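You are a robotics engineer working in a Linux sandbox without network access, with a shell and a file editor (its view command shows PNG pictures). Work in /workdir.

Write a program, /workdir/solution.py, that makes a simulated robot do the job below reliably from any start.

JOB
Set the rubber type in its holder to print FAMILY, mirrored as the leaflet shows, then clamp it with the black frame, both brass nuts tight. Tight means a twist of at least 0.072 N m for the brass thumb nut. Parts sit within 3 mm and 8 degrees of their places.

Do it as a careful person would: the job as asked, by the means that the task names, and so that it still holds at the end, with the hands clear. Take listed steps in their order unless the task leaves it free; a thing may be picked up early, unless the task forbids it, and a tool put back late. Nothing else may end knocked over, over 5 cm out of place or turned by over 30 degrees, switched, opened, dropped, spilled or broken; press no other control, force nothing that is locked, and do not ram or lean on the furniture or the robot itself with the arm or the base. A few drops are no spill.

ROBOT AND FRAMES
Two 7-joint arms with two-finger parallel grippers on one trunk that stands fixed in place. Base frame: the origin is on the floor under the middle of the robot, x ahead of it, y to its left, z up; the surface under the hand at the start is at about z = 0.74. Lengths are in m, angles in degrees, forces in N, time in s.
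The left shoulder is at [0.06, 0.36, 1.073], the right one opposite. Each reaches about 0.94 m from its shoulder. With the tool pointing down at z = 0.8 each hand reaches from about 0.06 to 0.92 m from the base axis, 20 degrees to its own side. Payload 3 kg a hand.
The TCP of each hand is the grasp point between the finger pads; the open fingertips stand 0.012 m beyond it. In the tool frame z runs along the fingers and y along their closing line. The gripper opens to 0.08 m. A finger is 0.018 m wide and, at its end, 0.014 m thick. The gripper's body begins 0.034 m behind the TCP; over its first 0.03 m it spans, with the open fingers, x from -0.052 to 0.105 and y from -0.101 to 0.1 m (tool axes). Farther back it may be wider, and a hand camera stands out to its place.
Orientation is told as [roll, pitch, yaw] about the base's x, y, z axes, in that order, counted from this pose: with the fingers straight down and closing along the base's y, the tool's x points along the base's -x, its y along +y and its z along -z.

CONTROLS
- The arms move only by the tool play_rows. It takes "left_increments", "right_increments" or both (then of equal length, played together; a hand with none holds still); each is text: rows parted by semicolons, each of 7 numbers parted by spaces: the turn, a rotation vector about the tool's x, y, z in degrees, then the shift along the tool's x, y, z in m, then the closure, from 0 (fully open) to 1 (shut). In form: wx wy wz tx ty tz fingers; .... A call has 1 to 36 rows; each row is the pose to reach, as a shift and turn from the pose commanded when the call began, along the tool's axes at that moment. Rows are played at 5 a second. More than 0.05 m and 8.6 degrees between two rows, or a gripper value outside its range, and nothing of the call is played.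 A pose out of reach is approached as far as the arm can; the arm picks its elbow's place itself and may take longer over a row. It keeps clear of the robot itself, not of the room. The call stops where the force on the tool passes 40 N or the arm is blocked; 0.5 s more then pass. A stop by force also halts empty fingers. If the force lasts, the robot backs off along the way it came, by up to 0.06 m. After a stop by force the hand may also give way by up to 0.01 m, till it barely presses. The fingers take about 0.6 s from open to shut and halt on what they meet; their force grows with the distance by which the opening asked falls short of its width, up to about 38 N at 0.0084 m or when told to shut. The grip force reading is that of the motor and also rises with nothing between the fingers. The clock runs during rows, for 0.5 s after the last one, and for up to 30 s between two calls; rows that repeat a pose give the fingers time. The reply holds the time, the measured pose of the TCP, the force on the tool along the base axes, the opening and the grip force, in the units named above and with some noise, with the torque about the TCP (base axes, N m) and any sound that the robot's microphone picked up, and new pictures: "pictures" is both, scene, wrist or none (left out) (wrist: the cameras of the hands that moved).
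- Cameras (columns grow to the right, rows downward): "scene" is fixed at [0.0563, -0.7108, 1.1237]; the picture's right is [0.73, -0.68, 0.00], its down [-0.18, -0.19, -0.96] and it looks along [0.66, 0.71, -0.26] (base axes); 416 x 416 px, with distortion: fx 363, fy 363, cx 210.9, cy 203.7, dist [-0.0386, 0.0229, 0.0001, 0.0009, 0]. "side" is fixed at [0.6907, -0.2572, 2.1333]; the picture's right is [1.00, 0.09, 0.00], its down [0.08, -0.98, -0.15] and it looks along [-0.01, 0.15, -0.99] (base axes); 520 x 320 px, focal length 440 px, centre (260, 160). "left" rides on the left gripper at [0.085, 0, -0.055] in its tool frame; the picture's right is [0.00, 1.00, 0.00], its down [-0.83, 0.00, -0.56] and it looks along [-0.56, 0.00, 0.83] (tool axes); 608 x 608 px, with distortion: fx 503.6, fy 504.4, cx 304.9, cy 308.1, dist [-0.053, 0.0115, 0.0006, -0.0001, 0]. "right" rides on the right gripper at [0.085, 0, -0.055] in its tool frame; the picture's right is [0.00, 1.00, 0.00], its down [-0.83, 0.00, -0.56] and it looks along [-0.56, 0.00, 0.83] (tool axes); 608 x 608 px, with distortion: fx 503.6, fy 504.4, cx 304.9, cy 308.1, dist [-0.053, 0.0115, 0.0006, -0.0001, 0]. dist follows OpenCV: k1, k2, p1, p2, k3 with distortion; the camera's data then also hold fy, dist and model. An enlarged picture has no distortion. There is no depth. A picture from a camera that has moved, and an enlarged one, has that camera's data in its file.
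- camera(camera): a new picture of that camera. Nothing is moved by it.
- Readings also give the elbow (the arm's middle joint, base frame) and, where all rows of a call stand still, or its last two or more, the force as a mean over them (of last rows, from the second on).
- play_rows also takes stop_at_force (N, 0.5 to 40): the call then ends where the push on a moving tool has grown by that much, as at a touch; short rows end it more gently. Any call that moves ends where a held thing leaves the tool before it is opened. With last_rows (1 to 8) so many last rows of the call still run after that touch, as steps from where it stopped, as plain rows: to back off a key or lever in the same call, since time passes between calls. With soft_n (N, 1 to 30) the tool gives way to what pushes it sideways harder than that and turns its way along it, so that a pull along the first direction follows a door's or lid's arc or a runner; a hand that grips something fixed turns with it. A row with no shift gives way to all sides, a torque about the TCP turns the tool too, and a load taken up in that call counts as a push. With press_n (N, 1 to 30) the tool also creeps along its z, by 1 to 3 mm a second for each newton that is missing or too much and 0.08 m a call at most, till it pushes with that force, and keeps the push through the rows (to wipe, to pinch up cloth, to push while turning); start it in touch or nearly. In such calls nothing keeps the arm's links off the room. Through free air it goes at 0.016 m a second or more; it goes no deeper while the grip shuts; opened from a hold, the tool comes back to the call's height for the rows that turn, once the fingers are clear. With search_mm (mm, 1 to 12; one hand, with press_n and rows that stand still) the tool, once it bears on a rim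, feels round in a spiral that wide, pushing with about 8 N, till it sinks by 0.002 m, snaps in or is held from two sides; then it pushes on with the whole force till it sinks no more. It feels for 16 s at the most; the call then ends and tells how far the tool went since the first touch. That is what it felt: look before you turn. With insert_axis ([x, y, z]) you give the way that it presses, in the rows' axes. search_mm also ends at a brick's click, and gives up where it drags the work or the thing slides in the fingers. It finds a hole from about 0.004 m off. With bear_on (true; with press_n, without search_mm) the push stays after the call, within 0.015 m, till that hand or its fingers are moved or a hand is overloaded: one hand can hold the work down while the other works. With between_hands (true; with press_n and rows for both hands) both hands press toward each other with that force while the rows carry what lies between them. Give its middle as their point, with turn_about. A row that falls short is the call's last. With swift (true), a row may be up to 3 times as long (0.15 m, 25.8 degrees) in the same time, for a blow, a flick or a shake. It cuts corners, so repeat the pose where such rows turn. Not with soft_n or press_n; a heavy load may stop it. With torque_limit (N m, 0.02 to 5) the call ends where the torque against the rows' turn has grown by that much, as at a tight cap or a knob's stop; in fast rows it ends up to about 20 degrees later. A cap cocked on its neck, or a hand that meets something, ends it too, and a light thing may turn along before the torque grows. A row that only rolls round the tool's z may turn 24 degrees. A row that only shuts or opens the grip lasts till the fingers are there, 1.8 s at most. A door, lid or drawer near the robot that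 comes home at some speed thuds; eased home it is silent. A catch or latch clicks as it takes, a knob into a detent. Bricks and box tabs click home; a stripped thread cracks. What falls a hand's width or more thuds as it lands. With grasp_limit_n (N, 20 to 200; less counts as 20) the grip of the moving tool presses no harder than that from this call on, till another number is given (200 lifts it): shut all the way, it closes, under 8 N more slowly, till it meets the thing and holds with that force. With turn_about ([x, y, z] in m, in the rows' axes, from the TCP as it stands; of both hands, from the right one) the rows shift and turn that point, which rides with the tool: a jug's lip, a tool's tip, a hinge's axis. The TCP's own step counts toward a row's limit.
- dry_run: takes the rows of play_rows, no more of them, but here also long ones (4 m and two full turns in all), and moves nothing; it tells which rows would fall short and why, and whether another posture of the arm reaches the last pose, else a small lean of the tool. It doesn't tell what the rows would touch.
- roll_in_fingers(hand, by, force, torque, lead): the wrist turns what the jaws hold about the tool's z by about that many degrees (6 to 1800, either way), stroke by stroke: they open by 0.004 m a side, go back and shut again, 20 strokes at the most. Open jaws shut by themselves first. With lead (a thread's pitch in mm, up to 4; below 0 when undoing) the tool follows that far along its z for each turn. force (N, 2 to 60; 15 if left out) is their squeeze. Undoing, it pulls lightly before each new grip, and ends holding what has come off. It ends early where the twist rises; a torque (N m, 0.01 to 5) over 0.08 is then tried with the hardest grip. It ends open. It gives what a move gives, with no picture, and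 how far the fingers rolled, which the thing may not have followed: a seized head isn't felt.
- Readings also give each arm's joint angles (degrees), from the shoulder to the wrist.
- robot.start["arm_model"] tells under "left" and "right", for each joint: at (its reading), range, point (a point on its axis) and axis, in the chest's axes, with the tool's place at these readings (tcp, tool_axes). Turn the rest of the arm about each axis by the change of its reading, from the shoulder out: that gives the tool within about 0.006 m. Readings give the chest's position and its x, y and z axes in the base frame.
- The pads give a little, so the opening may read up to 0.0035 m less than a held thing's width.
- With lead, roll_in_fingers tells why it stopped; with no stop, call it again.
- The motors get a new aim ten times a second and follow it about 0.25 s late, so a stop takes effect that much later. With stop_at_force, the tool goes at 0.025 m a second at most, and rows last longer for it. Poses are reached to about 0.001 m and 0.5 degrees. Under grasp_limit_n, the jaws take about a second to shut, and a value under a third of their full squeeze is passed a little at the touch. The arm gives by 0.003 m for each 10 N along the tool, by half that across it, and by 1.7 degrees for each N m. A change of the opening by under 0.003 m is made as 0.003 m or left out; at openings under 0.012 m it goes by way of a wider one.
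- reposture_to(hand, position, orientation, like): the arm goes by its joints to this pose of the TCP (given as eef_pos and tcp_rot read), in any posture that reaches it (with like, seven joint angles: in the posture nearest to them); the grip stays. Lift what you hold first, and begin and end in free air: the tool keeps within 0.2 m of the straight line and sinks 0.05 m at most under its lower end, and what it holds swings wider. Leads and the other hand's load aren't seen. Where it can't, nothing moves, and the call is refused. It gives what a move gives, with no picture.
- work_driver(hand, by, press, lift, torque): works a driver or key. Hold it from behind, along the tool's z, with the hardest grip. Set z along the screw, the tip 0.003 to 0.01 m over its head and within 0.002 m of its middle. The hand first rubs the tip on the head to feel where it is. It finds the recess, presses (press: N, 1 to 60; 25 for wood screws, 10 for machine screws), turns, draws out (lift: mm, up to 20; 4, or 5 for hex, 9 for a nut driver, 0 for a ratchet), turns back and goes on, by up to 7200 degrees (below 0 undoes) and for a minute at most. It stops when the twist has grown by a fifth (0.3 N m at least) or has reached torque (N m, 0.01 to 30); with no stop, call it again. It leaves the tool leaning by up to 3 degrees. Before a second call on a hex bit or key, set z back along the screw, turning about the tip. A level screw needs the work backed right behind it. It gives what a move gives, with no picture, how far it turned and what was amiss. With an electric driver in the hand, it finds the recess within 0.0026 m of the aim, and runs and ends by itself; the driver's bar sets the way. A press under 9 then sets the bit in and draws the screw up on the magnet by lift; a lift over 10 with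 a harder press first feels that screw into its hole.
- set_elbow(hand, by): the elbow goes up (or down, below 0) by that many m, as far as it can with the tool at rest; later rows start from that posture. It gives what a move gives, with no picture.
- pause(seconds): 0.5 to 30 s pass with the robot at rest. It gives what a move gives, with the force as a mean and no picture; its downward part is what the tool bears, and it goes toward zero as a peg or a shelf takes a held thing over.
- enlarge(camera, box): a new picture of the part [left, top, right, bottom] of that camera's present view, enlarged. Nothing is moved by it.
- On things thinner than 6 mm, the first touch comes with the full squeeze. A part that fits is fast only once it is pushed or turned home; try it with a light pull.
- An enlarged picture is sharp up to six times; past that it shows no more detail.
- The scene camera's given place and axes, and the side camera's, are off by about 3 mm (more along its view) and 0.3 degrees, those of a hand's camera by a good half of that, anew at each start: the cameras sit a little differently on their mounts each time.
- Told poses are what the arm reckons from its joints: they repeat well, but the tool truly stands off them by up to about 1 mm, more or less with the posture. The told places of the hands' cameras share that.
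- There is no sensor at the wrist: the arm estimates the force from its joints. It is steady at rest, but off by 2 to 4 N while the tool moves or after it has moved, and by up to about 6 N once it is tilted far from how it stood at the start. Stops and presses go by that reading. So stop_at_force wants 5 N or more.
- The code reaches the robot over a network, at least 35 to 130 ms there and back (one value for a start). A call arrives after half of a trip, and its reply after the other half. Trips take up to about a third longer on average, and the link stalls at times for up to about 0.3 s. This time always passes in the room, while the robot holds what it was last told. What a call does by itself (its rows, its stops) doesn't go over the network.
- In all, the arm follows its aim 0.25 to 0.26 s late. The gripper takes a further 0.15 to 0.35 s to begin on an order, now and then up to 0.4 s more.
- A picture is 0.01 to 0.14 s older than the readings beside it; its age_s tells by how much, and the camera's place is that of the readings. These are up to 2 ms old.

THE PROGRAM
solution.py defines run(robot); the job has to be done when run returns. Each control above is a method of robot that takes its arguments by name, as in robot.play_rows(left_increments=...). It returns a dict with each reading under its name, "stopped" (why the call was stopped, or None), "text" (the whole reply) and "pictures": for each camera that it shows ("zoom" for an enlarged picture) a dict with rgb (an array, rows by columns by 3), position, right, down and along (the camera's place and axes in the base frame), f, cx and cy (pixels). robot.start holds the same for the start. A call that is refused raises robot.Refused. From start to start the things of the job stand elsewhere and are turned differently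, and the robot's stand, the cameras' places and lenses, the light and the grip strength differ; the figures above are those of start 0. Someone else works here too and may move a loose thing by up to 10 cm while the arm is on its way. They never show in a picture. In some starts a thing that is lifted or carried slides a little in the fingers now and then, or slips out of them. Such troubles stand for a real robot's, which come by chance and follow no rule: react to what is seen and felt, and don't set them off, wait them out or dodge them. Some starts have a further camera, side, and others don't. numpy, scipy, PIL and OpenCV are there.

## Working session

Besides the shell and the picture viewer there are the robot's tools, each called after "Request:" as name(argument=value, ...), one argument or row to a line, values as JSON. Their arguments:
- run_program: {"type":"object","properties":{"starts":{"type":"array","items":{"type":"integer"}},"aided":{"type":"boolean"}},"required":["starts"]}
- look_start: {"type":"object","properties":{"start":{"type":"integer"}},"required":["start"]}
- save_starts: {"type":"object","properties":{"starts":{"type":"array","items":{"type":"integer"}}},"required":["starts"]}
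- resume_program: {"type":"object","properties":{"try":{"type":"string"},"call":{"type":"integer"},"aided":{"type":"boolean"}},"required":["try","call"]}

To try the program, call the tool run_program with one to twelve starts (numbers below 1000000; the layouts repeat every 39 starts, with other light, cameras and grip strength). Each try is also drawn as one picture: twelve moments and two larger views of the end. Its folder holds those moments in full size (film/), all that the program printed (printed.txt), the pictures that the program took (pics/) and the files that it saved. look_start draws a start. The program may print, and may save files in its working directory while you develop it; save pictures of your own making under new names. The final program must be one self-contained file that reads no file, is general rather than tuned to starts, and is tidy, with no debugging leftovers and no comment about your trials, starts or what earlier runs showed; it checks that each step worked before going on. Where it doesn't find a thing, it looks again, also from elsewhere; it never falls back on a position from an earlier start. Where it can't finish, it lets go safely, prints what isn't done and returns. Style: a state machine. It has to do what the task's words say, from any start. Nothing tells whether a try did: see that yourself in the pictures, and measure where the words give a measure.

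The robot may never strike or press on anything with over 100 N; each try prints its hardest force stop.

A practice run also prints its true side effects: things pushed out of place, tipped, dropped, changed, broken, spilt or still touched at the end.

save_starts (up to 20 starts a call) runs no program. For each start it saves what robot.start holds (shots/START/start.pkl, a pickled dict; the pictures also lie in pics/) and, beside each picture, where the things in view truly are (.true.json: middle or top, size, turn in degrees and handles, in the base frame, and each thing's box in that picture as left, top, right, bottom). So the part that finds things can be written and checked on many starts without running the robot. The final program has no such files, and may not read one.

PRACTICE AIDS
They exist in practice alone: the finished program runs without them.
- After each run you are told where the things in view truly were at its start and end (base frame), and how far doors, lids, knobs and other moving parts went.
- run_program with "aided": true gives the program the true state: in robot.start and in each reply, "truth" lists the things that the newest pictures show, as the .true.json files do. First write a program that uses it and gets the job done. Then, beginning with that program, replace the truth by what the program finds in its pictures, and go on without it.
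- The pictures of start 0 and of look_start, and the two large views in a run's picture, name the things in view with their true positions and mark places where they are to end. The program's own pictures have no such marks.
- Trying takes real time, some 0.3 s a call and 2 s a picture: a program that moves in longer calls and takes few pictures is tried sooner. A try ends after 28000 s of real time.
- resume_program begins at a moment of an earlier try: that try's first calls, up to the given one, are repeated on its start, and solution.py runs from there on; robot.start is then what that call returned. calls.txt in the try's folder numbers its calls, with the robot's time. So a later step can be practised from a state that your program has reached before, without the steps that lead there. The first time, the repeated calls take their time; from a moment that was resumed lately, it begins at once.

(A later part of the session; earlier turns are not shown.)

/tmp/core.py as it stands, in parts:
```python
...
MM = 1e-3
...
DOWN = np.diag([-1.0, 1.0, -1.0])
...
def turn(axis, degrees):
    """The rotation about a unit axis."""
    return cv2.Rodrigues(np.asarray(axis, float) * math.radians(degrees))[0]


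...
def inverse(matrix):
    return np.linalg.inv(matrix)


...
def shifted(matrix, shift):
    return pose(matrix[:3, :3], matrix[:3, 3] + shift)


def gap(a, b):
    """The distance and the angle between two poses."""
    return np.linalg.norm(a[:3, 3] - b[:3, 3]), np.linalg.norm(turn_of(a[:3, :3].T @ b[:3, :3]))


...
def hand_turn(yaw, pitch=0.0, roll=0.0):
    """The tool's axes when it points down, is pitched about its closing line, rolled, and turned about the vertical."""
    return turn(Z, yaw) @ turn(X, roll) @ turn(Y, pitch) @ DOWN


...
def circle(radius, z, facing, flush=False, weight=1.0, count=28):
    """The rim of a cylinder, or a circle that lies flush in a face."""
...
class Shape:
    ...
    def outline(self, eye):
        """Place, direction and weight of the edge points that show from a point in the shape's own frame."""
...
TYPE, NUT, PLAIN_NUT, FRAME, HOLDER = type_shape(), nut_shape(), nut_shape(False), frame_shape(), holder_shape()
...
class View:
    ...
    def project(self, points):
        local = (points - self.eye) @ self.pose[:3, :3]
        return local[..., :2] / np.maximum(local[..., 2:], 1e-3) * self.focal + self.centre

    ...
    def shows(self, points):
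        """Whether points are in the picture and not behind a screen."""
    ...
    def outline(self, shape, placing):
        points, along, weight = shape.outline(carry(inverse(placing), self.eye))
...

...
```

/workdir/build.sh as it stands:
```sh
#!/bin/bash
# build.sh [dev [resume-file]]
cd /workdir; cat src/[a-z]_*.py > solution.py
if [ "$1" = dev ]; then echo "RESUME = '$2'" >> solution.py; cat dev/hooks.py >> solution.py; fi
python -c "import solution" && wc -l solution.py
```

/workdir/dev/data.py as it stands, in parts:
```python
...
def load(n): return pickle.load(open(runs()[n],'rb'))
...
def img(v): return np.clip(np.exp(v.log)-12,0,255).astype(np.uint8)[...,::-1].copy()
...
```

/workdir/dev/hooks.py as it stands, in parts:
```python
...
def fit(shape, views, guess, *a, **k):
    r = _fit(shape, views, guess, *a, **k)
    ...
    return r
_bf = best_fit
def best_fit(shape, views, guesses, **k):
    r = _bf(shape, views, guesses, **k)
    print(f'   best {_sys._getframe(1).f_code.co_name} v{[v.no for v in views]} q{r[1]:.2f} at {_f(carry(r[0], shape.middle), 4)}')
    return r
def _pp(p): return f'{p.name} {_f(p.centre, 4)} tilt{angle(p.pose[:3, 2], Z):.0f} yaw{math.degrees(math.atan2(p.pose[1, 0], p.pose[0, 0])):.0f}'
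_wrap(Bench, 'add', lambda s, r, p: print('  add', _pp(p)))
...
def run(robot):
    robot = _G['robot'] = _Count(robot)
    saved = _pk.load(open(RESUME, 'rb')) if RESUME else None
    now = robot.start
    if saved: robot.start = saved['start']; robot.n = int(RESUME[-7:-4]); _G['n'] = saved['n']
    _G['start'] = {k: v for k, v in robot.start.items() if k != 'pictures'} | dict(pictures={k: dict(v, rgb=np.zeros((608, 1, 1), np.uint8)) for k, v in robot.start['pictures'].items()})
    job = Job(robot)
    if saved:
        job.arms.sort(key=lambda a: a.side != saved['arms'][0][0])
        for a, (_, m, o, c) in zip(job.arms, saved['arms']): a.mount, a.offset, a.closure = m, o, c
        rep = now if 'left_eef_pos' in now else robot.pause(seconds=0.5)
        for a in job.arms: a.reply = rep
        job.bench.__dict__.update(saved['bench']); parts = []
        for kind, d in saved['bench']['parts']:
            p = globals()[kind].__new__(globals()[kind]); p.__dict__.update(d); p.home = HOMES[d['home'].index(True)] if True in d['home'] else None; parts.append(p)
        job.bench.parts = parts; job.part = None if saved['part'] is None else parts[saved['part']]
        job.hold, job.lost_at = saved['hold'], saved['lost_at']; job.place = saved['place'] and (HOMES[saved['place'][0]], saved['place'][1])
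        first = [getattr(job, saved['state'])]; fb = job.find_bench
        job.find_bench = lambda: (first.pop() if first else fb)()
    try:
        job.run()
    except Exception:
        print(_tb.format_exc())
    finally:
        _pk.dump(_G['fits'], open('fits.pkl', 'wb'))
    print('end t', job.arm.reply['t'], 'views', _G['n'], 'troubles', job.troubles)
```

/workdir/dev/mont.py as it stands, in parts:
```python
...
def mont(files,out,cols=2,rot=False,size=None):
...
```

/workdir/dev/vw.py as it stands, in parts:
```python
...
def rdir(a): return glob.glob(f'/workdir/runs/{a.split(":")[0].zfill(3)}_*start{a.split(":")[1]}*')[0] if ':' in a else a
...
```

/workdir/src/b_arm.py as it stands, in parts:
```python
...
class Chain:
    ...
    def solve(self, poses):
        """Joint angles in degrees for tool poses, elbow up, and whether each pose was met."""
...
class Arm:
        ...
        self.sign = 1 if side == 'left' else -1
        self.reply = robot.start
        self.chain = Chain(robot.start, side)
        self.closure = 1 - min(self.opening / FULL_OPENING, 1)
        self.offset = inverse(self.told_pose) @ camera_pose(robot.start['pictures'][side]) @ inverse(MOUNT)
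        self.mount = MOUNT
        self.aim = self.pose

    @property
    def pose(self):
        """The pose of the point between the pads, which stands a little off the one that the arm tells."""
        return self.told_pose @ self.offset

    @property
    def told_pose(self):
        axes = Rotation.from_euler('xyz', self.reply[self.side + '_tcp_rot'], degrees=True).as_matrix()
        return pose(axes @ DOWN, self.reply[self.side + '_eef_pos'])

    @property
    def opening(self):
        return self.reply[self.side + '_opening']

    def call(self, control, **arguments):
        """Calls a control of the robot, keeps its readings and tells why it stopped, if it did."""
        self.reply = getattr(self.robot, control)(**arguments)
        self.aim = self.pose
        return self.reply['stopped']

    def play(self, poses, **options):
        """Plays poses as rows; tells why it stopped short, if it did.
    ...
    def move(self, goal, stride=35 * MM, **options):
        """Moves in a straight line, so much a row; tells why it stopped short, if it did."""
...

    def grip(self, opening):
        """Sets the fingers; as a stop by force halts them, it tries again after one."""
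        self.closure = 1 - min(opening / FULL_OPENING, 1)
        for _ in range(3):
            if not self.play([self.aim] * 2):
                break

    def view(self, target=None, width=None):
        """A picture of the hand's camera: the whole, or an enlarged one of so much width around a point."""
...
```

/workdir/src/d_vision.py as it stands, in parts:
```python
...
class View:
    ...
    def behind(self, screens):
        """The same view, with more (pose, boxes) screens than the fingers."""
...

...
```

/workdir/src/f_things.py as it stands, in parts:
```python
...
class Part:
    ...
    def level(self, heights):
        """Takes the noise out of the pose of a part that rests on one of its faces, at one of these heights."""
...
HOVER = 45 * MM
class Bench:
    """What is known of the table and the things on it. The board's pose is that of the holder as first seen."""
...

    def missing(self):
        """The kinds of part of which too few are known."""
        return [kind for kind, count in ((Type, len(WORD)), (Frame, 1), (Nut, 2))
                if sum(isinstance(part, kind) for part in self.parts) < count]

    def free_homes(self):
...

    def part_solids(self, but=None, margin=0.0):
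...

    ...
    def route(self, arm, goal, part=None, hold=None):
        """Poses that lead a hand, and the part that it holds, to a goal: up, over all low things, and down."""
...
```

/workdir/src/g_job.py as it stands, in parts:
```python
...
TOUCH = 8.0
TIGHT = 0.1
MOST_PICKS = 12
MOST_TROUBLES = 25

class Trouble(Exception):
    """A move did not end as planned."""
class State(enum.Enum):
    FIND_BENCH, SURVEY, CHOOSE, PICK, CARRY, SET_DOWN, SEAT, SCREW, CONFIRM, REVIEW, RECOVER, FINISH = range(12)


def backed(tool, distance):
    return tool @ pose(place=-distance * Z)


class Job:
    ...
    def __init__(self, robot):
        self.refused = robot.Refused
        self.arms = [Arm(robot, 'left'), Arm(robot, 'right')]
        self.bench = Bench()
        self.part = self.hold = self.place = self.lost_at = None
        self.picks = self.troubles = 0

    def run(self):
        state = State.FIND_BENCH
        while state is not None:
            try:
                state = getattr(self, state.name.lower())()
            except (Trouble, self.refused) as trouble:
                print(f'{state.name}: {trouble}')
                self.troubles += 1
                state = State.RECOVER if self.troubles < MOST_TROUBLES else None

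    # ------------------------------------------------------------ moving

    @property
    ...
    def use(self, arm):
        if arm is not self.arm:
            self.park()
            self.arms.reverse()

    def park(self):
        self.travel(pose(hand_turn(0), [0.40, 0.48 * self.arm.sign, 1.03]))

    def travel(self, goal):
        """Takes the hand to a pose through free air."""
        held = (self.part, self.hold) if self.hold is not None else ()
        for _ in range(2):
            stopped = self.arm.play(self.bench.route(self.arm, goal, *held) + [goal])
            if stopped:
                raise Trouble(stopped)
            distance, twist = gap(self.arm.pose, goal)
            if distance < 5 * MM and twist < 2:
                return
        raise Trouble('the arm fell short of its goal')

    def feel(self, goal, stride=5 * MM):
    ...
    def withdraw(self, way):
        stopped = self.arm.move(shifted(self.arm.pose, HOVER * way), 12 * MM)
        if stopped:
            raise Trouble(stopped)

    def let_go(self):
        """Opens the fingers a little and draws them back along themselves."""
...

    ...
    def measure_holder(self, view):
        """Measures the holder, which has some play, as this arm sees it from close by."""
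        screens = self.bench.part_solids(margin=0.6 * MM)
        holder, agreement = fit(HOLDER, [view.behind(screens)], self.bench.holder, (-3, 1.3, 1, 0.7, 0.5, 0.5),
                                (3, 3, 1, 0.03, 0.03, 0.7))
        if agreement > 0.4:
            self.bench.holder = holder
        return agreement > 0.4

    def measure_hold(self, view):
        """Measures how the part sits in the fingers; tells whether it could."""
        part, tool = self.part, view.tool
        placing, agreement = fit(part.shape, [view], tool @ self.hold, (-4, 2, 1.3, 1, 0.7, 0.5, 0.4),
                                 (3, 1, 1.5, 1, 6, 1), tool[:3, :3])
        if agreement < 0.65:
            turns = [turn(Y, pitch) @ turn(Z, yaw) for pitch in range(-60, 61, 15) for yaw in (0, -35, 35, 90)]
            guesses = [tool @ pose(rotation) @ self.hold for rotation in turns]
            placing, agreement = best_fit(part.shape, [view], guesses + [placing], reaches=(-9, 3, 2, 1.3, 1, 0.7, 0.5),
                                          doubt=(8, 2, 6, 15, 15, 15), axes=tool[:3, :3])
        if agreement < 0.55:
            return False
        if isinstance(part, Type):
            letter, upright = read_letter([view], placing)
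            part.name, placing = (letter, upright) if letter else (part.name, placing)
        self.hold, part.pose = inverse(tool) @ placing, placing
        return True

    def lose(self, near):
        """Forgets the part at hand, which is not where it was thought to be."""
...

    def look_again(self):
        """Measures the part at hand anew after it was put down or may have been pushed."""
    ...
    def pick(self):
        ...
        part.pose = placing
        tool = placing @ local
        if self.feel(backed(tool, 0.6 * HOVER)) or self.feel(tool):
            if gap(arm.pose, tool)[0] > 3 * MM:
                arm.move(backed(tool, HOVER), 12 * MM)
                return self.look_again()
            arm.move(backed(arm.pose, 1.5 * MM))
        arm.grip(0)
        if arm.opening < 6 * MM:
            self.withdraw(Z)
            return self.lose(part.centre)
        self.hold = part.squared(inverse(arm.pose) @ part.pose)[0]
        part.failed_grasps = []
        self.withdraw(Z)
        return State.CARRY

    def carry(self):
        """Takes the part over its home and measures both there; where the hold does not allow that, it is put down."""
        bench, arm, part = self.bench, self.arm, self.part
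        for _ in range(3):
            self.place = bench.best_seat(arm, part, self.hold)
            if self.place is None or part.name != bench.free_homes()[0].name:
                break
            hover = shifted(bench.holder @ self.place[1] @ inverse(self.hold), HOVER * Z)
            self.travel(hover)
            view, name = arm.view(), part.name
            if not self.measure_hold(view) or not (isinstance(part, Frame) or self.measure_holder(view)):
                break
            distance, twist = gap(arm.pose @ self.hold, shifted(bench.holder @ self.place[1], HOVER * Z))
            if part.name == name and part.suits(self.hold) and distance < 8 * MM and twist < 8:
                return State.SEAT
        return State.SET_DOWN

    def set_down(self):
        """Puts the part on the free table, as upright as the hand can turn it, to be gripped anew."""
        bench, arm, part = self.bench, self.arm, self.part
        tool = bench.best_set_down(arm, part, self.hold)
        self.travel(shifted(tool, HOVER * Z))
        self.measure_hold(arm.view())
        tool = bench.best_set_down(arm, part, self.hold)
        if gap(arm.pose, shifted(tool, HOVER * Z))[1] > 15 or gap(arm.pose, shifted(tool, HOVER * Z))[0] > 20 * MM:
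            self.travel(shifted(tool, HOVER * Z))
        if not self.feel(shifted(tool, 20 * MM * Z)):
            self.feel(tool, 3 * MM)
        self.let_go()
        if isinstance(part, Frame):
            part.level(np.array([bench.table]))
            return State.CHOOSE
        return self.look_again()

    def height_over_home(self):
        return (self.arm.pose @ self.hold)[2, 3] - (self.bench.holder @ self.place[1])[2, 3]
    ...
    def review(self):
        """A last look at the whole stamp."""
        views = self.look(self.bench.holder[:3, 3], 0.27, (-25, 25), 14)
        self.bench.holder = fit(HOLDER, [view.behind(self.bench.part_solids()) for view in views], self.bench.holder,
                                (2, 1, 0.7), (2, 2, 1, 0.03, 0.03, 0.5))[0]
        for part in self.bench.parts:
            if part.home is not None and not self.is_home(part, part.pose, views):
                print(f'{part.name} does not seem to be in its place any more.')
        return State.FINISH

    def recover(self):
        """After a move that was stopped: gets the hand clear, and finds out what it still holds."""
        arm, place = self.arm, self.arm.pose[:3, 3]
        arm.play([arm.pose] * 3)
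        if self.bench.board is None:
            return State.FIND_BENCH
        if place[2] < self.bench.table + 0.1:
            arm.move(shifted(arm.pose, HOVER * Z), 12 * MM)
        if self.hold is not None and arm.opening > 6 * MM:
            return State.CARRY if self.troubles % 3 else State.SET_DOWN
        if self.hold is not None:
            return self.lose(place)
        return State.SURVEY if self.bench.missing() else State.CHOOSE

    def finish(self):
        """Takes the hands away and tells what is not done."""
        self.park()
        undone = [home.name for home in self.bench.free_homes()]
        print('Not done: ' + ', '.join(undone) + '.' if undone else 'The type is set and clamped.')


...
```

```bash
cd /workdir && cp -r src src_v1 && python - <<'E'
import re
def sub(path, old, new, count=1):
    s = open(path).read(); assert old in s, (path, old); open(path, 'w').write(s.replace(old, new, count))
b='src/b_arm.py'; g='src/g_job.py'; f='src/f_things.py'; d='src/d_vision.py'
sub(b, '''    def call(self, control''', '''    @property
    def strain(self):
        """By how many degrees the joints have wandered from the easiest posture for the pose."""
        return abs(self.reply[self.side + '_joint angles'] - self.chain.solve([self.pose])[0][0]).max()

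    def call(self, control''')
sub(b, '''    def grip(self, opening):''', '''    def unwind(self, place):
        """Goes by its joints to the easiest posture with the hand pointing down at a place in free air."""
        joints = self.chain.solve([pose(DOWN, place)])[0][0]
        return self.call('reposture_to', hand=self.side, position=place, orientation=[0, 0, 0], like=joints.round(1).tolist())

    def grip(self, opening):''')
sub(g, '''    def park(self):
        self.travel(pose(hand_turn(0), [0.40, 0.48 * self.arm.sign, 1.03]))

    def travel(self, goal):
        """Takes the hand to a pose through free air."""
        held = (self.part, self.hold) if self.hold is not None else ()
        for _ in range(2):
            stopped = self.arm.play(self.bench.route(self.arm, goal, *held) + [goal])
            if stopped:
                raise Trouble(stopped)
            distance, twist = gap(self.arm.pose, goal)
            if distance < 5 * MM and twist < 2:
                return
        raise Trouble('the arm fell short of its goal')
''', '''    def follow_route(self, goal):
        held = (self.part, self.hold) if self.hold is not None else ()
        expect_no(self.arm.play(self.bench.route(self.arm, goal, *held) + [goal]))

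    def park(self):
        """Takes the hand aside, where the arm can also return to its easiest posture."""
        place = [0.42, 0.5 * self.arm.sign, 1.0]
        self.follow_route(pose(DOWN, place))
        if self.arm.strain > 20:
            expect_no(self.arm.unwind(place))

    def travel(self, goal):
        """Takes the hand to a pose through free air."""
        for attempt in range(3):
            if self.arm.strain > 60 or attempt == 2:
                self.park()
            self.follow_route(goal)
            distance, twist = gap(self.arm.pose, goal)
            if distance < 5 * MM and twist < 2:
                return
        raise Trouble('the arm fell short of its goal')
''')
sub(g, '''def backed(tool''', '''def expect_no(stop):
    if stop:
        raise Trouble(stop)


def backed(tool''')
sub(g, '''        stopped = self.arm.move(shifted(self.arm.pose, HOVER * way), 12 * MM)
        if stopped:
            raise Trouble(stopped)
''', '''        expect_no(self.arm.move(shifted(self.arm.pose, HOVER * way), 12 * MM))
''')
s=open(g).read(); s=s.replace('State.CARRY','State.BRING').replace('PICK, CARRY,','PICK, BRING,').replace('def carry(self)','def bring(self)'); open(g,'w').write(s)
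sub(g, '''        state = State.FIND_BENCH
        while state is not None:
            try:
                state = getattr(self, state.name.lower())()
            except (Trouble, self.refused) as trouble:
                print(f'{state.name}: {trouble}')
                self.troubles += 1
                state = State.RECOVER if self.troubles < MOST_TROUBLES else None
''', '''        state = State.FIND_BENCH
        while state is not None and self.troubles < MOST_TROUBLES + 5:
            try:
                state = getattr(self, state.name.lower())()
            except (Trouble, self.refused) as trouble:
                print(f'{state.name}: {trouble}')
                self.troubles += 1
                state = State.RECOVER
        undone = [home.name for home in self.bench.free_homes()]
        print('Not in place: ' + ', '.join(undone) + '.' if undone else 'The type is set and clamped.')
''')
sub(g, '''        if self.bench.board is None:
            return State.FIND_BENCH
        if place[2] < self.bench.table + 0.1:
            arm.move(shifted(arm.pose, HOVER * Z), 12 * MM)
        if self.hold is not None and arm.opening > 6 * MM:
            return State.BRING if self.troubles % 3 else State.SET_DOWN
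        if self.hold is not None:
            return self.lose(place)
        return State.SURVEY if self.bench.missing() else State.CHOOSE

    def finish(self):
        """Takes the hands away and tells what is not done."""
        self.park()
        undone = [home.name for home in self.bench.free_homes()]
        print('Not done: ' + ', '.join(undone) + '.' if undone else 'The type is set and clamped.')
''', '''        if self.bench.board is not None and place[2] < self.bench.table + 0.1:
            arm.move(shifted(arm.pose, HOVER * Z), 12 * MM)
        if self.hold is not None and arm.opening < EMPTY:
            self.lose(place)
        if self.troubles >= MOST_TROUBLES:
            return State.FINISH
        if self.hold is not None:
            return State.BRING if self.troubles % 3 else State.SET_DOWN
        if self.bench.board is None:
            return State.FIND_BENCH
        return State.SURVEY if self.bench.missing() else State.CHOOSE

    def finish(self):
        """Puts down what is still held, and takes the hand away."""
        if self.hold is not None:
            self.put_on_table()
        self.park()
''')
sub(g, '''    def set_down(self):
        """Puts the part on the free table, as upright as the hand can turn it, to be gripped anew."""
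        bench, arm, part = self.bench, self.arm, self.part
''', '''    def set_down(self):
        """Puts the part down to grip it anew."""
        self.put_on_table()
        if isinstance(self.part, Frame):
            self.part.level(np.array([self.bench.table]))
            return State.CHOOSE
        return self.look_again()

    def put_on_table(self):
        """Puts the part on the free table, as upright as the hand can turn it."""
        bench, arm, part = self.bench, self.arm, self.part
''')
sub(g, '''        self.let_go()
        if isinstance(part, Frame):
            part.level(np.array([bench.table]))
            return State.CHOOSE
        return self.look_again()

    def height_over_home''', '''        self.let_go()

    def height_over_home''')
s=open(g).read(); s=s.replace('arm.opening < 6 * MM','arm.opening < EMPTY').replace("TIGHT = 0.1\n","TIGHT = 0.1\nEMPTY = 6 * MM\n"); open(g,'w').write(s)
# per-arm holder
sub(g, '''        holder, agreement = fit(HOLDER, [view.behind(screens)], self.bench.holder, (-3, 1.3, 1, 0.7, 0.5, 0.5),
                                (3, 3, 1, 0.03, 0.03, 0.7))
        if agreement > 0.4:
            self.bench.holder = holder
        return agreement > 0.4
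''', '''        holder, agreement = fit(HOLDER, [view.behind(screens)], self.bench.holder, (-4, 1.3, 1, 0.7, 0.5, 0.5),
                                (3, 3, 1, 0.03, 0.03, 0.7))
        if agreement > 0.4:
            self.bench.move_holder(holder)
        return agreement > 0.4
''')
sub(g, '''        if arm is not self.arm:
            self.park()
            self.arms.reverse()
''', '''        """Changes arms. Their measures differ a little, so each goes on from the holder as it last saw it."""
        if arm is not self.arm:
            self.park()
            self.holder_seen_by[self.arm] = self.bench.holder
            self.arms.reverse()
            if self.holder_seen_by.get(arm) is not None:
                self.bench.move_holder(self.holder_seen_by[arm])
''')
sub(g, '''        self.bench = Bench()
''', '''        self.bench = Bench()
        self.holder_seen_by = {}
''')
sub(f, '''    def missing(self):''', '''    def move_holder(self, holder):
        """Notes a new pose of the holder, and of all that is in it."""
        for part in self.parts:
            if part.home is not None:
                part.pose = holder @ inverse(self.holder) @ part.pose
        self.holder = holder

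    def missing(self):''')
sub(g, '''        self.bench.holder = fit(HOLDER, [view.behind(self.bench.part_solids()) for view in views], self.bench.holder,
                                (2, 1, 0.7), (2, 2, 1, 0.03, 0.03, 0.5))[0]
''', '''        self.bench.move_holder(fit(HOLDER, [view.behind(self.bench.part_solids()) for view in views], self.bench.holder,
                                   (2, 1, 0.7), (2, 2, 1, 0.03, 0.03, 0.5))[0])
''')
sub(g, '''        if agreement < 0.65:
            turns = [turn(Y, pitch) @ turn(Z, yaw) for pitch in range(-60, 61, 15) for yaw in (0, -35, 35, 90)]
            guesses = [tool @ pose(rotation) @ self.hold for rotation in turns]
            placing, agreement = best_fit(part.shape, [view], guesses + [placing], reaches=(-9, 3, 2, 1.3, 1, 0.7, 0.5),
''', '''        if agreement < 0.75:
            slides = [pose(turn(Y, pitch) @ turn(Z, yaw), depth * MM * Z) for pitch in range(-60, 61, 15)
                      for yaw, depth in ((0, 0), (0, 7), (0, 14), (-35, 0), (35, 0), (90, 0))]
            guesses = [tool @ slide @ self.hold for slide in slides]
            placing, agreement = best_fit(part.shape, [view], guesses + [placing], reaches=(-6, 3, 2, 1.3, 1, 0.7, 0.5),
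''')
sub(d, "keep]]\n\n\n\ndef best_fit", "keep]]\n\n\ndef best_fit")
s=open('dev/hooks.py').read()
s=s.replace("        for a in job.arms: a.reply = rep\n","        for a in job.arms: a.reply = rep; a.aim = a.pose\n")
s=s.replace("first = [getattr(job, saved['state'])]","first = [getattr(job, saved['state'].replace('carry', 'bring'))]")
open('dev/hooks.py','w').write(s)
E
./build.sh dev /workdir/runs/012_start2/s209.pkl; awk '/^==/{next}{print $1,$2,$3}' tab.txt | sort | uniq -c | sort -rn | sed -n '1,40p' | awk '{printf "%s %s %s %s; ",$1,$2,$3,$4}'
```

```text
1610 solution.py
78 brass thumb nut; 39 rubber type y; 39 rubber type m; 39 rubber type l; 39 rubber type i; 39 rubber type f; 39 rubber type board; 39 rubber type a; 39 metal type holder; 39 black clamp frame; 17 word stamp leaflet; 15 foam sticker p; 15 foam sticker f; 8 foam sticker r; 2 foam sticker c; 1 red foam heart; 1 foam sticker u; 
```

Request:
resume_program(
  try="012_start2",
  call=209,
)

```text
start 2: the program ran to its end; ended at 952 s after 261 calls; force stops 1, the hardest at 40 N; side effects: none; picture: runs/016_start2/film.png
truly, at the start (base frame, m): rubber type f middle [0.784, 0.164, 0.756], turned -166.0 degrees; rubber type a middle [0.593, -0.236, 0.765], turned -171.0 degrees; rubber type m middle [0.62, 0.317, 0.765], turned -115.0 degrees; rubber type i middle [0.788, -0.135, 0.756], turned 133.0 degrees; rubber type l middle [0.752, 0.358, 0.756], turned 61.0 degrees; rubber type y middle [0.697, -0.143, 0.765], turned 41.0 degrees; black clamp frame middle [0.705, 0.146, 0.753], turned 98.0 degrees; brass thumb nut middle [0.619, 0.205, 0.754], turned 32.0 degrees; brass thumb nut middle [0.714, -0.227, 0.754], turned 24.0 degrees; metal type holder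 middle [0.615, 0.03, 0.764], turned -90.0 degrees; rubber type board middle [0.64, 0.03, 0.748], turned -90.0 degrees; word stamp leaflet middle [0.917, 0.077, 0.873], turned -90.0 degrees; foam sticker p middle [0.668, -0.473, 0.754], turned -90.0 degrees; foam sticker r middle [0.746, -0.473, 0.754], turned -90.0 degrees; foam sticker f middle [0.59, -0.473, 0.754], turned -90.0 degrees; foam sticker c middle [0.668, -0.539, 0.754], turned -90.0 degrees
truly, at the end (base frame, m): rubber type f middle [0.614, -0.034, 0.775], turned -90.0 degrees; rubber type a middle [0.614, -0.009, 0.775], turned -90.0 degrees; rubber type m middle [0.615, 0.018, 0.775], turned -91.0 degrees; rubber type i middle [0.615, 0.044, 0.775], turned -90.0 degrees; rubber type l middle [0.615, 0.07, 0.775], turned -90.0 degrees; rubber type y middle [0.615, 0.096, 0.775], turned -90.0 degrees; black clamp frame middle [0.614, 0.03, 0.769], turned 90.0 degrees; brass thumb nut middle [0.437, 0.085, 0.745], turned 97.0 degrees; brass thumb nut middle [0.437, 0.014, 0.745], turned 158.0 degrees; foam sticker f middle [0.59, -0.473, 0.754], turned -90.0 degrees; red foam heart middle [0.587, -0.539, 0.754], turned -90.0 degrees; foam sticker o middle [0.59, -0.605, 0.754], turned -90.0 degrees; foam sticker p middle [0.668, -0.473, 0.754], turned -90.0 degrees; foam sticker c middle [0.668, -0.539, 0.754], turned -90.0 degrees; foam sticker n middle [0.668, -0.605, 0.754], turned -90.0 degrees; foam sticker r middle [0.746, -0.473, 0.754], turned -90.0 degrees
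open 0.0199
  setdown [0.4346,0.0149,0.757] y-0 p-1 r0 tilt 0
   feel False err[0.2,0.4,-0.2] rot[0.17,-0.04,-0.09] F[0.3, -1.2, -1.6]
   feel False err[0.2,0.1,0.3] rot[0.17,-0.04,-0.09] F[0.2, -0.8, 1.3]
   posture left [0.4166,0.0302,0.8707] y-35 p-0 r-0 [80.,12.,-36.,140.,14.,31.,-2.] ik [42.,10.,1.,140.,0.,30.,8.] elbow [0.1311, 0.2389, 1.368]
   posture left [4.169e-01,-4.000e-04,8.708e-01] y35 p-0 r0 [93.,19.,-46.,135.,24.,34.,64.] ik [44.,13.,1.,136.,0.,31.,81.] elbow [0.1108, 0.202, 1.354]
   best identify v[120, 121] q0.95 at [0.4385,0.0148,0.7433]
  add nut [0.4385,0.0148,0.7458] tilt0 yaw10
== choose t908 call449 cpu29
== pick t908 call449 cpu29
  grasp nut [0.3733,0.0146,0.7458] tilt0 yaw10 -> left c0.0 [0.3733,0.0146,0.7538] y-110 p0 r0 w31
   fit pick NUT v[122] q0.93 d[-0.3,1.2,-0.2] r[0.,0.,-0.1]
   feel False err[-0.1,0.1,-0.1] rot[0.14,-0.02,0.2] F[-2.0, 0.1, -0.1]
   feel False err[-0.2,0.,-0.1] rot[0.24,-0.06,0.2] F[1.1, -0.3, 0.8]
== bring t922 call455 cpu29
   posture left [0.6162,0.1429,0.8316] y-30 p0 r-0 [54.,34.,-33.,116.,29.,39.,-28.] ik [21.,29.,0.,117.,0.,35.,-9.] elbow [0.2349, 0.197, 1.2959]
   fit measure_hold NUT v[123] q0.93 d[2.1,-1.2,-1.] r[0.7,1.4,0.]
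  hold True nut [-2.6,0.,14.3] up [-0.023,0.001,-1.] open 0.021
   fit measure_holder HOLDER v[123] q0.34 d[0.2,1.,0.1] r[0.,0.,0.]
== set_down t925 call457 cpu29
  setdown [0.4363,0.0848,0.7547] y-0 p-1 r0 tilt 0
   posture left [0.4362,0.0856,0.7994] y0 p-1 r-0 [78.,24.,-35.,142.,37.,21.,11.] ik [35.,19.,0.,144.,-3.,16.,39.] elbow [0.147, 0.1849, 1.3338]
   fit measure_hold NUT v[124] q0.94 d[1.,0.,-0.6] r[0.,-0.4,0.]
  hold True nut [-3.5,0.,15.] up [-0.015,0.,-1.] open 0.021
  setdown [0.4354,0.0848,0.7553] y-0 p-1 r0 tilt 0
   feel False err[0.2,0.3,-0.1] rot[-0.23,-0.05,0.2] F[-1.7, -1.4, -0.9]
   feel False err[0.,-0.2,-0.2] rot[-0.23,-0.05,0.2] F[-1.8, -0.7, -1.9]
   posture left [0.4162,0.069,0.8701] y35 p-0 r-0 [101.,14.,-59.,144.,23.,30.,58.] ik [39.,7.,1.,145.,0.,28.,75.] elbow [0.1062, 0.2318, 1.3699]
   call reposture_to  -> None  [0.4209,0.5005,0.9992] open 0.08 F [1.6, -0.4, -1.0] T [0.14, 0.18, 0.34]
   posture left [0.4187,0.1007,0.8716] y-35 p-0 r-0 [8.,4.,27.,149.,-4.,27.,4.] ik [35.,4.,1.,149.,0.,27.,1.] elbow [0.151, 0.3091, 1.3821]
   best identify v[125, 126] q0.96 at [0.4378,0.0848,0.7436]
  add nut [0.4378,0.0848,0.7458] tilt0 yaw15
== choose t948 call469 cpu31
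== finish t948 call469 cpu31
Not in place: nut, nut.
end t 952.3 views 126 troubles 0
```

```bash
cd /workdir; awk '/call209/,/call26[0-9]/' runs/016_start2/printed.txt | cut -c1-190 | head -75
```

```text
== pick t444 call209 cpu1
  grasp Y [0.6968,-0.1428,0.7648] tilt0 yaw41 -> right c1.1 [0.6968,-0.1428,0.7713] y-140 p-9 r0 w36
   call reposture_to  -> None  [0.4206,0.5007,0.9993] open 0.0347 F [-3.6, -2.0, -1.3] T [0.32, -0.44, 0.27]
   posture right [0.7019,-0.1387,0.8156] y-140 p-9 r-0 [158.,-67.,-120.,83.,-60.,75.,-172.] ik [20.,46.,0.,87.,-4.,56.,-198.] elbow [0.3718, -0.4099, 1.1561]
   fit pick Y v[60] q0.93 d[-1.1,0.3,-0.1] r[-0.1,0.,0.2]
   feel False err[0.1,-0.3,-0.4] rot[0.13,0.1,-0.13] F[-0.1, -1.0, 0.3]
   feel False err[-0.2,-0.2,-0.1] rot[0.13,0.1,-0.23] F[0.0, -1.1, -0.1]
== bring t466 call217 cpu2
   call reposture_to  -> None  [0.4192,-0.4999,1.0002] open 0.024 F [-0.1, -1.4, -0.5] T [0.25, -0.18, 0.23]
   fit measure_hold Y v[61] q0.89 d[0.,-1.8,-0.2] r[0.,-0.1,-0.2]
  hold True Y [-2.1,0.,22.4] up [-0.156,0.002,-0.988] open 0.024
   fit measure_holder HOLDER v[61] q0.90 d[-2.1,-1.,0.5] r[0.,0.,0.]
== seat t480 call221 cpu2
   feel False err[-0.2,0.4,-0.2] rot[0.06,-0.1,-0.26] F[-1.1, -2.2, 0.3]
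   feel False err[-0.1,0.1,-0.1] rot[0.06,-0.1,-0.26] F[0.1, -1.8, -0.4]
   feel False err[0.,0.,-0.4] rot[0.06,-0.1,-0.26] F[0.4, -1.5, 0.4]
   feel False err[0.3,0.,0.6] rot[0.06,-0.1,-0.16] F[0.3, -2.6, 1.5]
== confirm t490 call227 cpu2
   fit measure_holder HOLDER v[62] q0.87 d[-0.2,0.1,0.1] r[0.,0.,0.]
   fit is_home Y v[62] q0.89 d[-0.4,1.6,-1.1] r[0.2,-0.4,-0.6]
Y is in its place.
== choose t490 call228 cpu2
== pick t490 call228 cpu2
  grasp frame [0.706,0.1462,0.7531] tilt0 yaw98 -> left c0.3 [0.7002,0.1857,0.7626] y-82 p0 r-0 w60
   fit measure_holder HOLDER v[63] q0.91 d[0.1,0.,0.] r[0.,0.,0.]
   fit pick FRAME v[64] q0.97 d[-0.3,0.5,-0.8] r[0.,0.,-0.1]
   feel False err[-0.8,-0.4,-0.2] rot[0.,0.15,0.05] F[0.3, 0.0, -0.8]
   feel False err[-0.6,-0.5,-0.1] rot[0.,0.15,-0.05] F[-1.5, -0.8, 0.6]
== bring t508 call237 cpu2
   fit measure_hold FRAME v[65] q0.94 d[-0.7,-1.4,-0.2] r[0.,0.1,0.]
  hold True frame [41.1,0.,13.6] up [0.,0.,-1.] open 0.0455
== seat t510 call239 cpu3
   feel False err[-0.1,0.,-0.3] rot[-0.04,0.32,-0.04] F[-0.6, -1.1, -1.8]
   feel False err[0.2,0.6,0.2] rot[-0.04,0.32,-0.04] F[-0.5, -0.7, -0.8]
   feel False err[0.2,-0.2,0.4] rot[-0.04,0.32,-0.04] F[-0.1, -0.2, -0.3]
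   feel True err[0.2,-0.7,8.5] rot[-0.04,0.22,-0.04] F[0.2, -2.1, -0.9]
   call play_rows search -> stopped in row 5 (left hand): it sank and bears again, or is held from two sides; the commanded pose is now the measured one  [0.6151,0.0707,0.7779] open 0.0456 F
== confirm t530 call246 cpu3
   fit measure_holder HOLDER v[66] q0.96 d[0.7,0.1,0.2] r[0.,0.,-0.3]
   fit is_home FRAME v[66] q0.97 d[-0.7,-0.2,-1.2] r[0.1,-0.2,0.]
frame is in its place.
== choose t530 call247 cpu3
== pick t530 call247 cpu3
  grasp nut [0.7133,-0.2268,0.7548] tilt0 yaw-4 -> right c0.3 [0.7133,-0.2268,0.7628] y-79 p0 r0 w31
   fit pick NUT v[67] q0.94 d[-0.7,0.7,0.] r[0.,0.,0.1]
   feel False err[0.3,0.4,0.2] rot[0.07,0.09,0.04] F[-1.3, -0.5, 0.1]
   feel False err[0.1,-0.1,0.4] rot[0.09,-0.01,0.04] F[-0.8, -1.4, 0.7]
== bring t545 call254 cpu3
   posture right [0.6117,-0.083,0.8326] y30 p0 r0 [0.,36.,27.,111.,-24.,40.,12.] ik [26.,32.,0.,112.,0.,37.,-3.] elbow [0.303, -0.321, 1.2881]
   fit measure_hold NUT v[68] q0.93 d[0.1,0.1,-0.4] r[-1.1,1.2,0.]
  hold True nut [-0.4,-0.1,14.1] up [-0.03,0.005,-1.] open 0.0205
   fit measure_holder HOLDER v[68] q0.30 d[0.8,1.7,0.] r[0.,0.,-0.2]
== set_down t549 call256 cpu3
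  setdown [0.4386,0.0147,0.7545] y30 p-2 r0 tilt 0
   posture right [0.4381,0.0141,0.8005] y30 p-1 r0 [14.,29.,28.,129.,-31.,26.,36.] ik [44.,25.,1.,131.,-1.,23.,16.] elbow [0.2619, -0.27, 1.313]
   fit measure_hold NUT v[69] q0.94 d[0.6,0.3,-0.4] r[-0.1,-0.4,0.]
  hold True nut [-1.,-0.1,14.5] up [-0.025,0.011,-1.] open 0.0205
  setdown [0.438,0.0144,0.755] y30 p-1 r0 tilt 1
   feel False err[-0.7,-0.7,0.9] rot[-0.13,0.28,0.22] F[0.9, -1.4, -0.6]
   feel False err[-0.1,-0.8,0.7] rot[-0.13,0.28,0.22] F[-0.1, -1.2, 0.2]
   posture right [0.4164,-0.002,0.8703] y35 p0 r0 [4.,17.,40.,136.,-19.,33.,24.] ik [44.,13.,1.,136.,0.,31.,10.] elbow [0.2079, -0.2979, 1.3569]
   posture right [0.4169,0.03,0.8712] y-35 p0 r-0 [20.,17.,27.,131.,-13.,34.,92.] ik [47.,15.,1.,131.,0.,34.,82.] elbow [0.203, -0.2701, 1.353]
   best identify v[70, 71] q0.94 at [0.438,0.0138,0.7446]
  add nut [0.438,0.0138,0.7458] tilt0 yaw7
== choose t564 call266 cpu5
```

```bash
cd /workdir/dev && python vw.py 16:2 65 66 68 123
```

```text
(no output)
```

View /tmp/m.png

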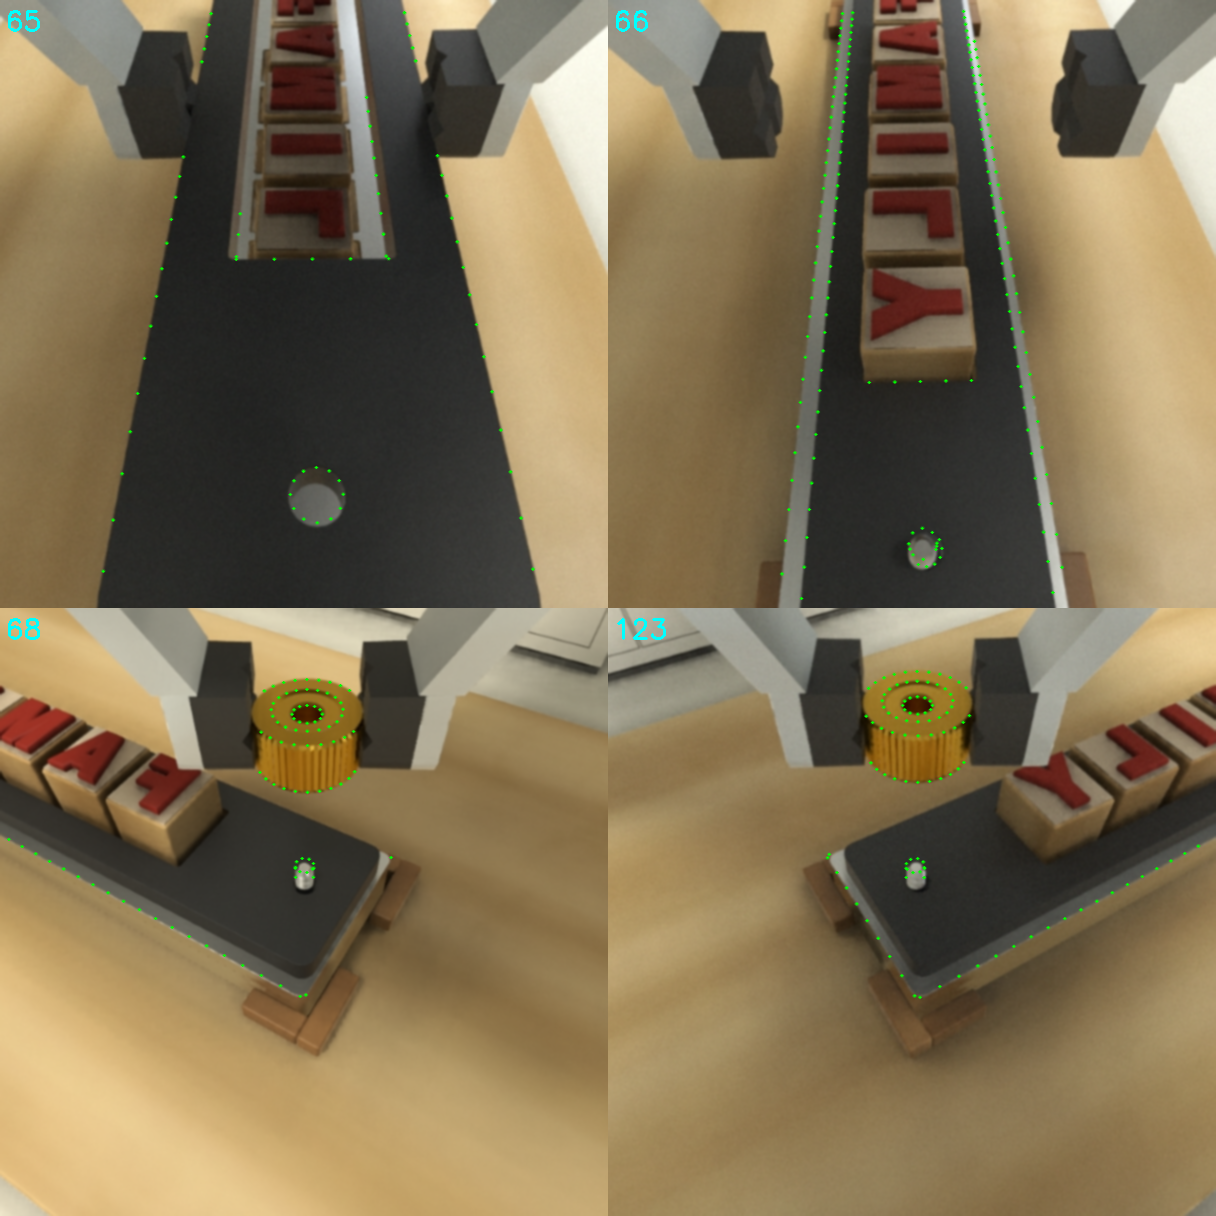

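View /workdir/start0/pics/000_scene.png

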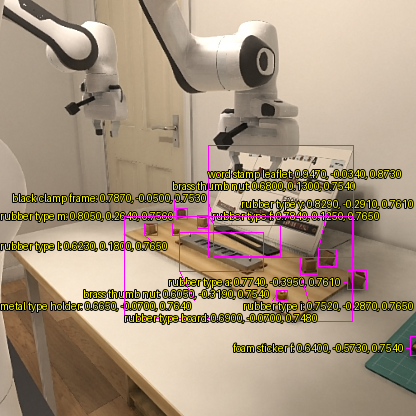

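```bash
cd /workdir/dev && cat data.py | head -40; cat > stud.py <<'E'
from vw import *
run=rdir('16:2'); F=pickle.load(open(run+'/fits.pkl','rb')); ims=[]
for no in (63,66,68,123):
    v=view(run,no); f=[f for f in F if no in f['views'] and f['name']=='HOLDER'][0]
    st=[carry(f['pose'],[x,0,0.012]) for x in (-.112,.112)]; st=[s for s in st if v.shows(s[None])[0]][0]
    u=v.project(st).astype(int); im=img(v)[u[1]-30:u[1]+30,u[0]-30:u[0]+30]; im=cv2.resize(im,None,fx=6,fy=6,interpolation=cv2.INTER_CUBIC)
    P,_,w=v.outline(HOLDER,f['pose'])
    for p in v.project(P): cv2.circle(im,tuple((((p-u+30+.5)*6-.5)*16).astype(int)),24,(0,255,0),-1,cv2.LINE_AA,4)
    ims.append(im)
mont(ims,'/tmp/m.png',4)
E
python stud.py
```

```text
import sys,pickle,glob,cv2,numpy as np,time,types
sys.path.insert(0,'/workdir/dev')
from mont import mont
src=''.join(open(f).read() for f in sorted(glob.glob('/workdir/src/[a-z]_*.py')))
open('/tmp/core.py','w').write(src); sys.path.insert(0,'/tmp')
import core
from core import *
def runs():
    out={}
    for f in sorted(glob.glob('/workdir/runs/0*_start*/log.pkl')):
        if 9<=int(f.split("/")[-2][:3])<=10: out[int(f.split('start')[-1].split('/')[0])]=f
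    return out
def load(n): return pickle.load(open(runs()[n],'rb'))
def mk(d,mounts=None):
    pic=dict(d); pic['rgb']=cv2.imdecode(d['png'],1)
    arm=types.SimpleNamespace(told_mount=d['told_mount'],mount=(mounts or {}).get(d['side'],MOUNT),opening=d['opening'])
    v=View(pic,arm); v.side=d['side']; return v
def img(v): return np.clip(np.exp(v.log)-12,0,255).astype(np.uint8)[...,::-1].copy()
def draw(v,items,im=None,rot=True,text=None):
    im=img(v) if im is None else im
    for shape,T,col in items:
        P,_,w=v.outline(shape,T)
        for u in v.project(P):
            if abs(u).max()<5000: cv2.circle(im,tuple((u*16).astype(int)),24,col,-1,cv2.LINE_AA,4)
    if rot: im=im[::-1,::-1].copy()
    if text: cv2.putText(im,text,(5,30),0,0.9,(255,255,0),2)
    return im
def calib(L):
    m={}
    for side,ks in (('right',(0,1)),('left',(2,3))):
        v=mk(L['survey'][ks[0]]); v.screens=[]
        T,q=fit(PADS,[v],v.tool,(4,3,2,1,.5,.4),(4,4,4,.1,.1,.15))
        m[side]=inverse(T)@v.pose; m[side+'q']=q
    return m
```

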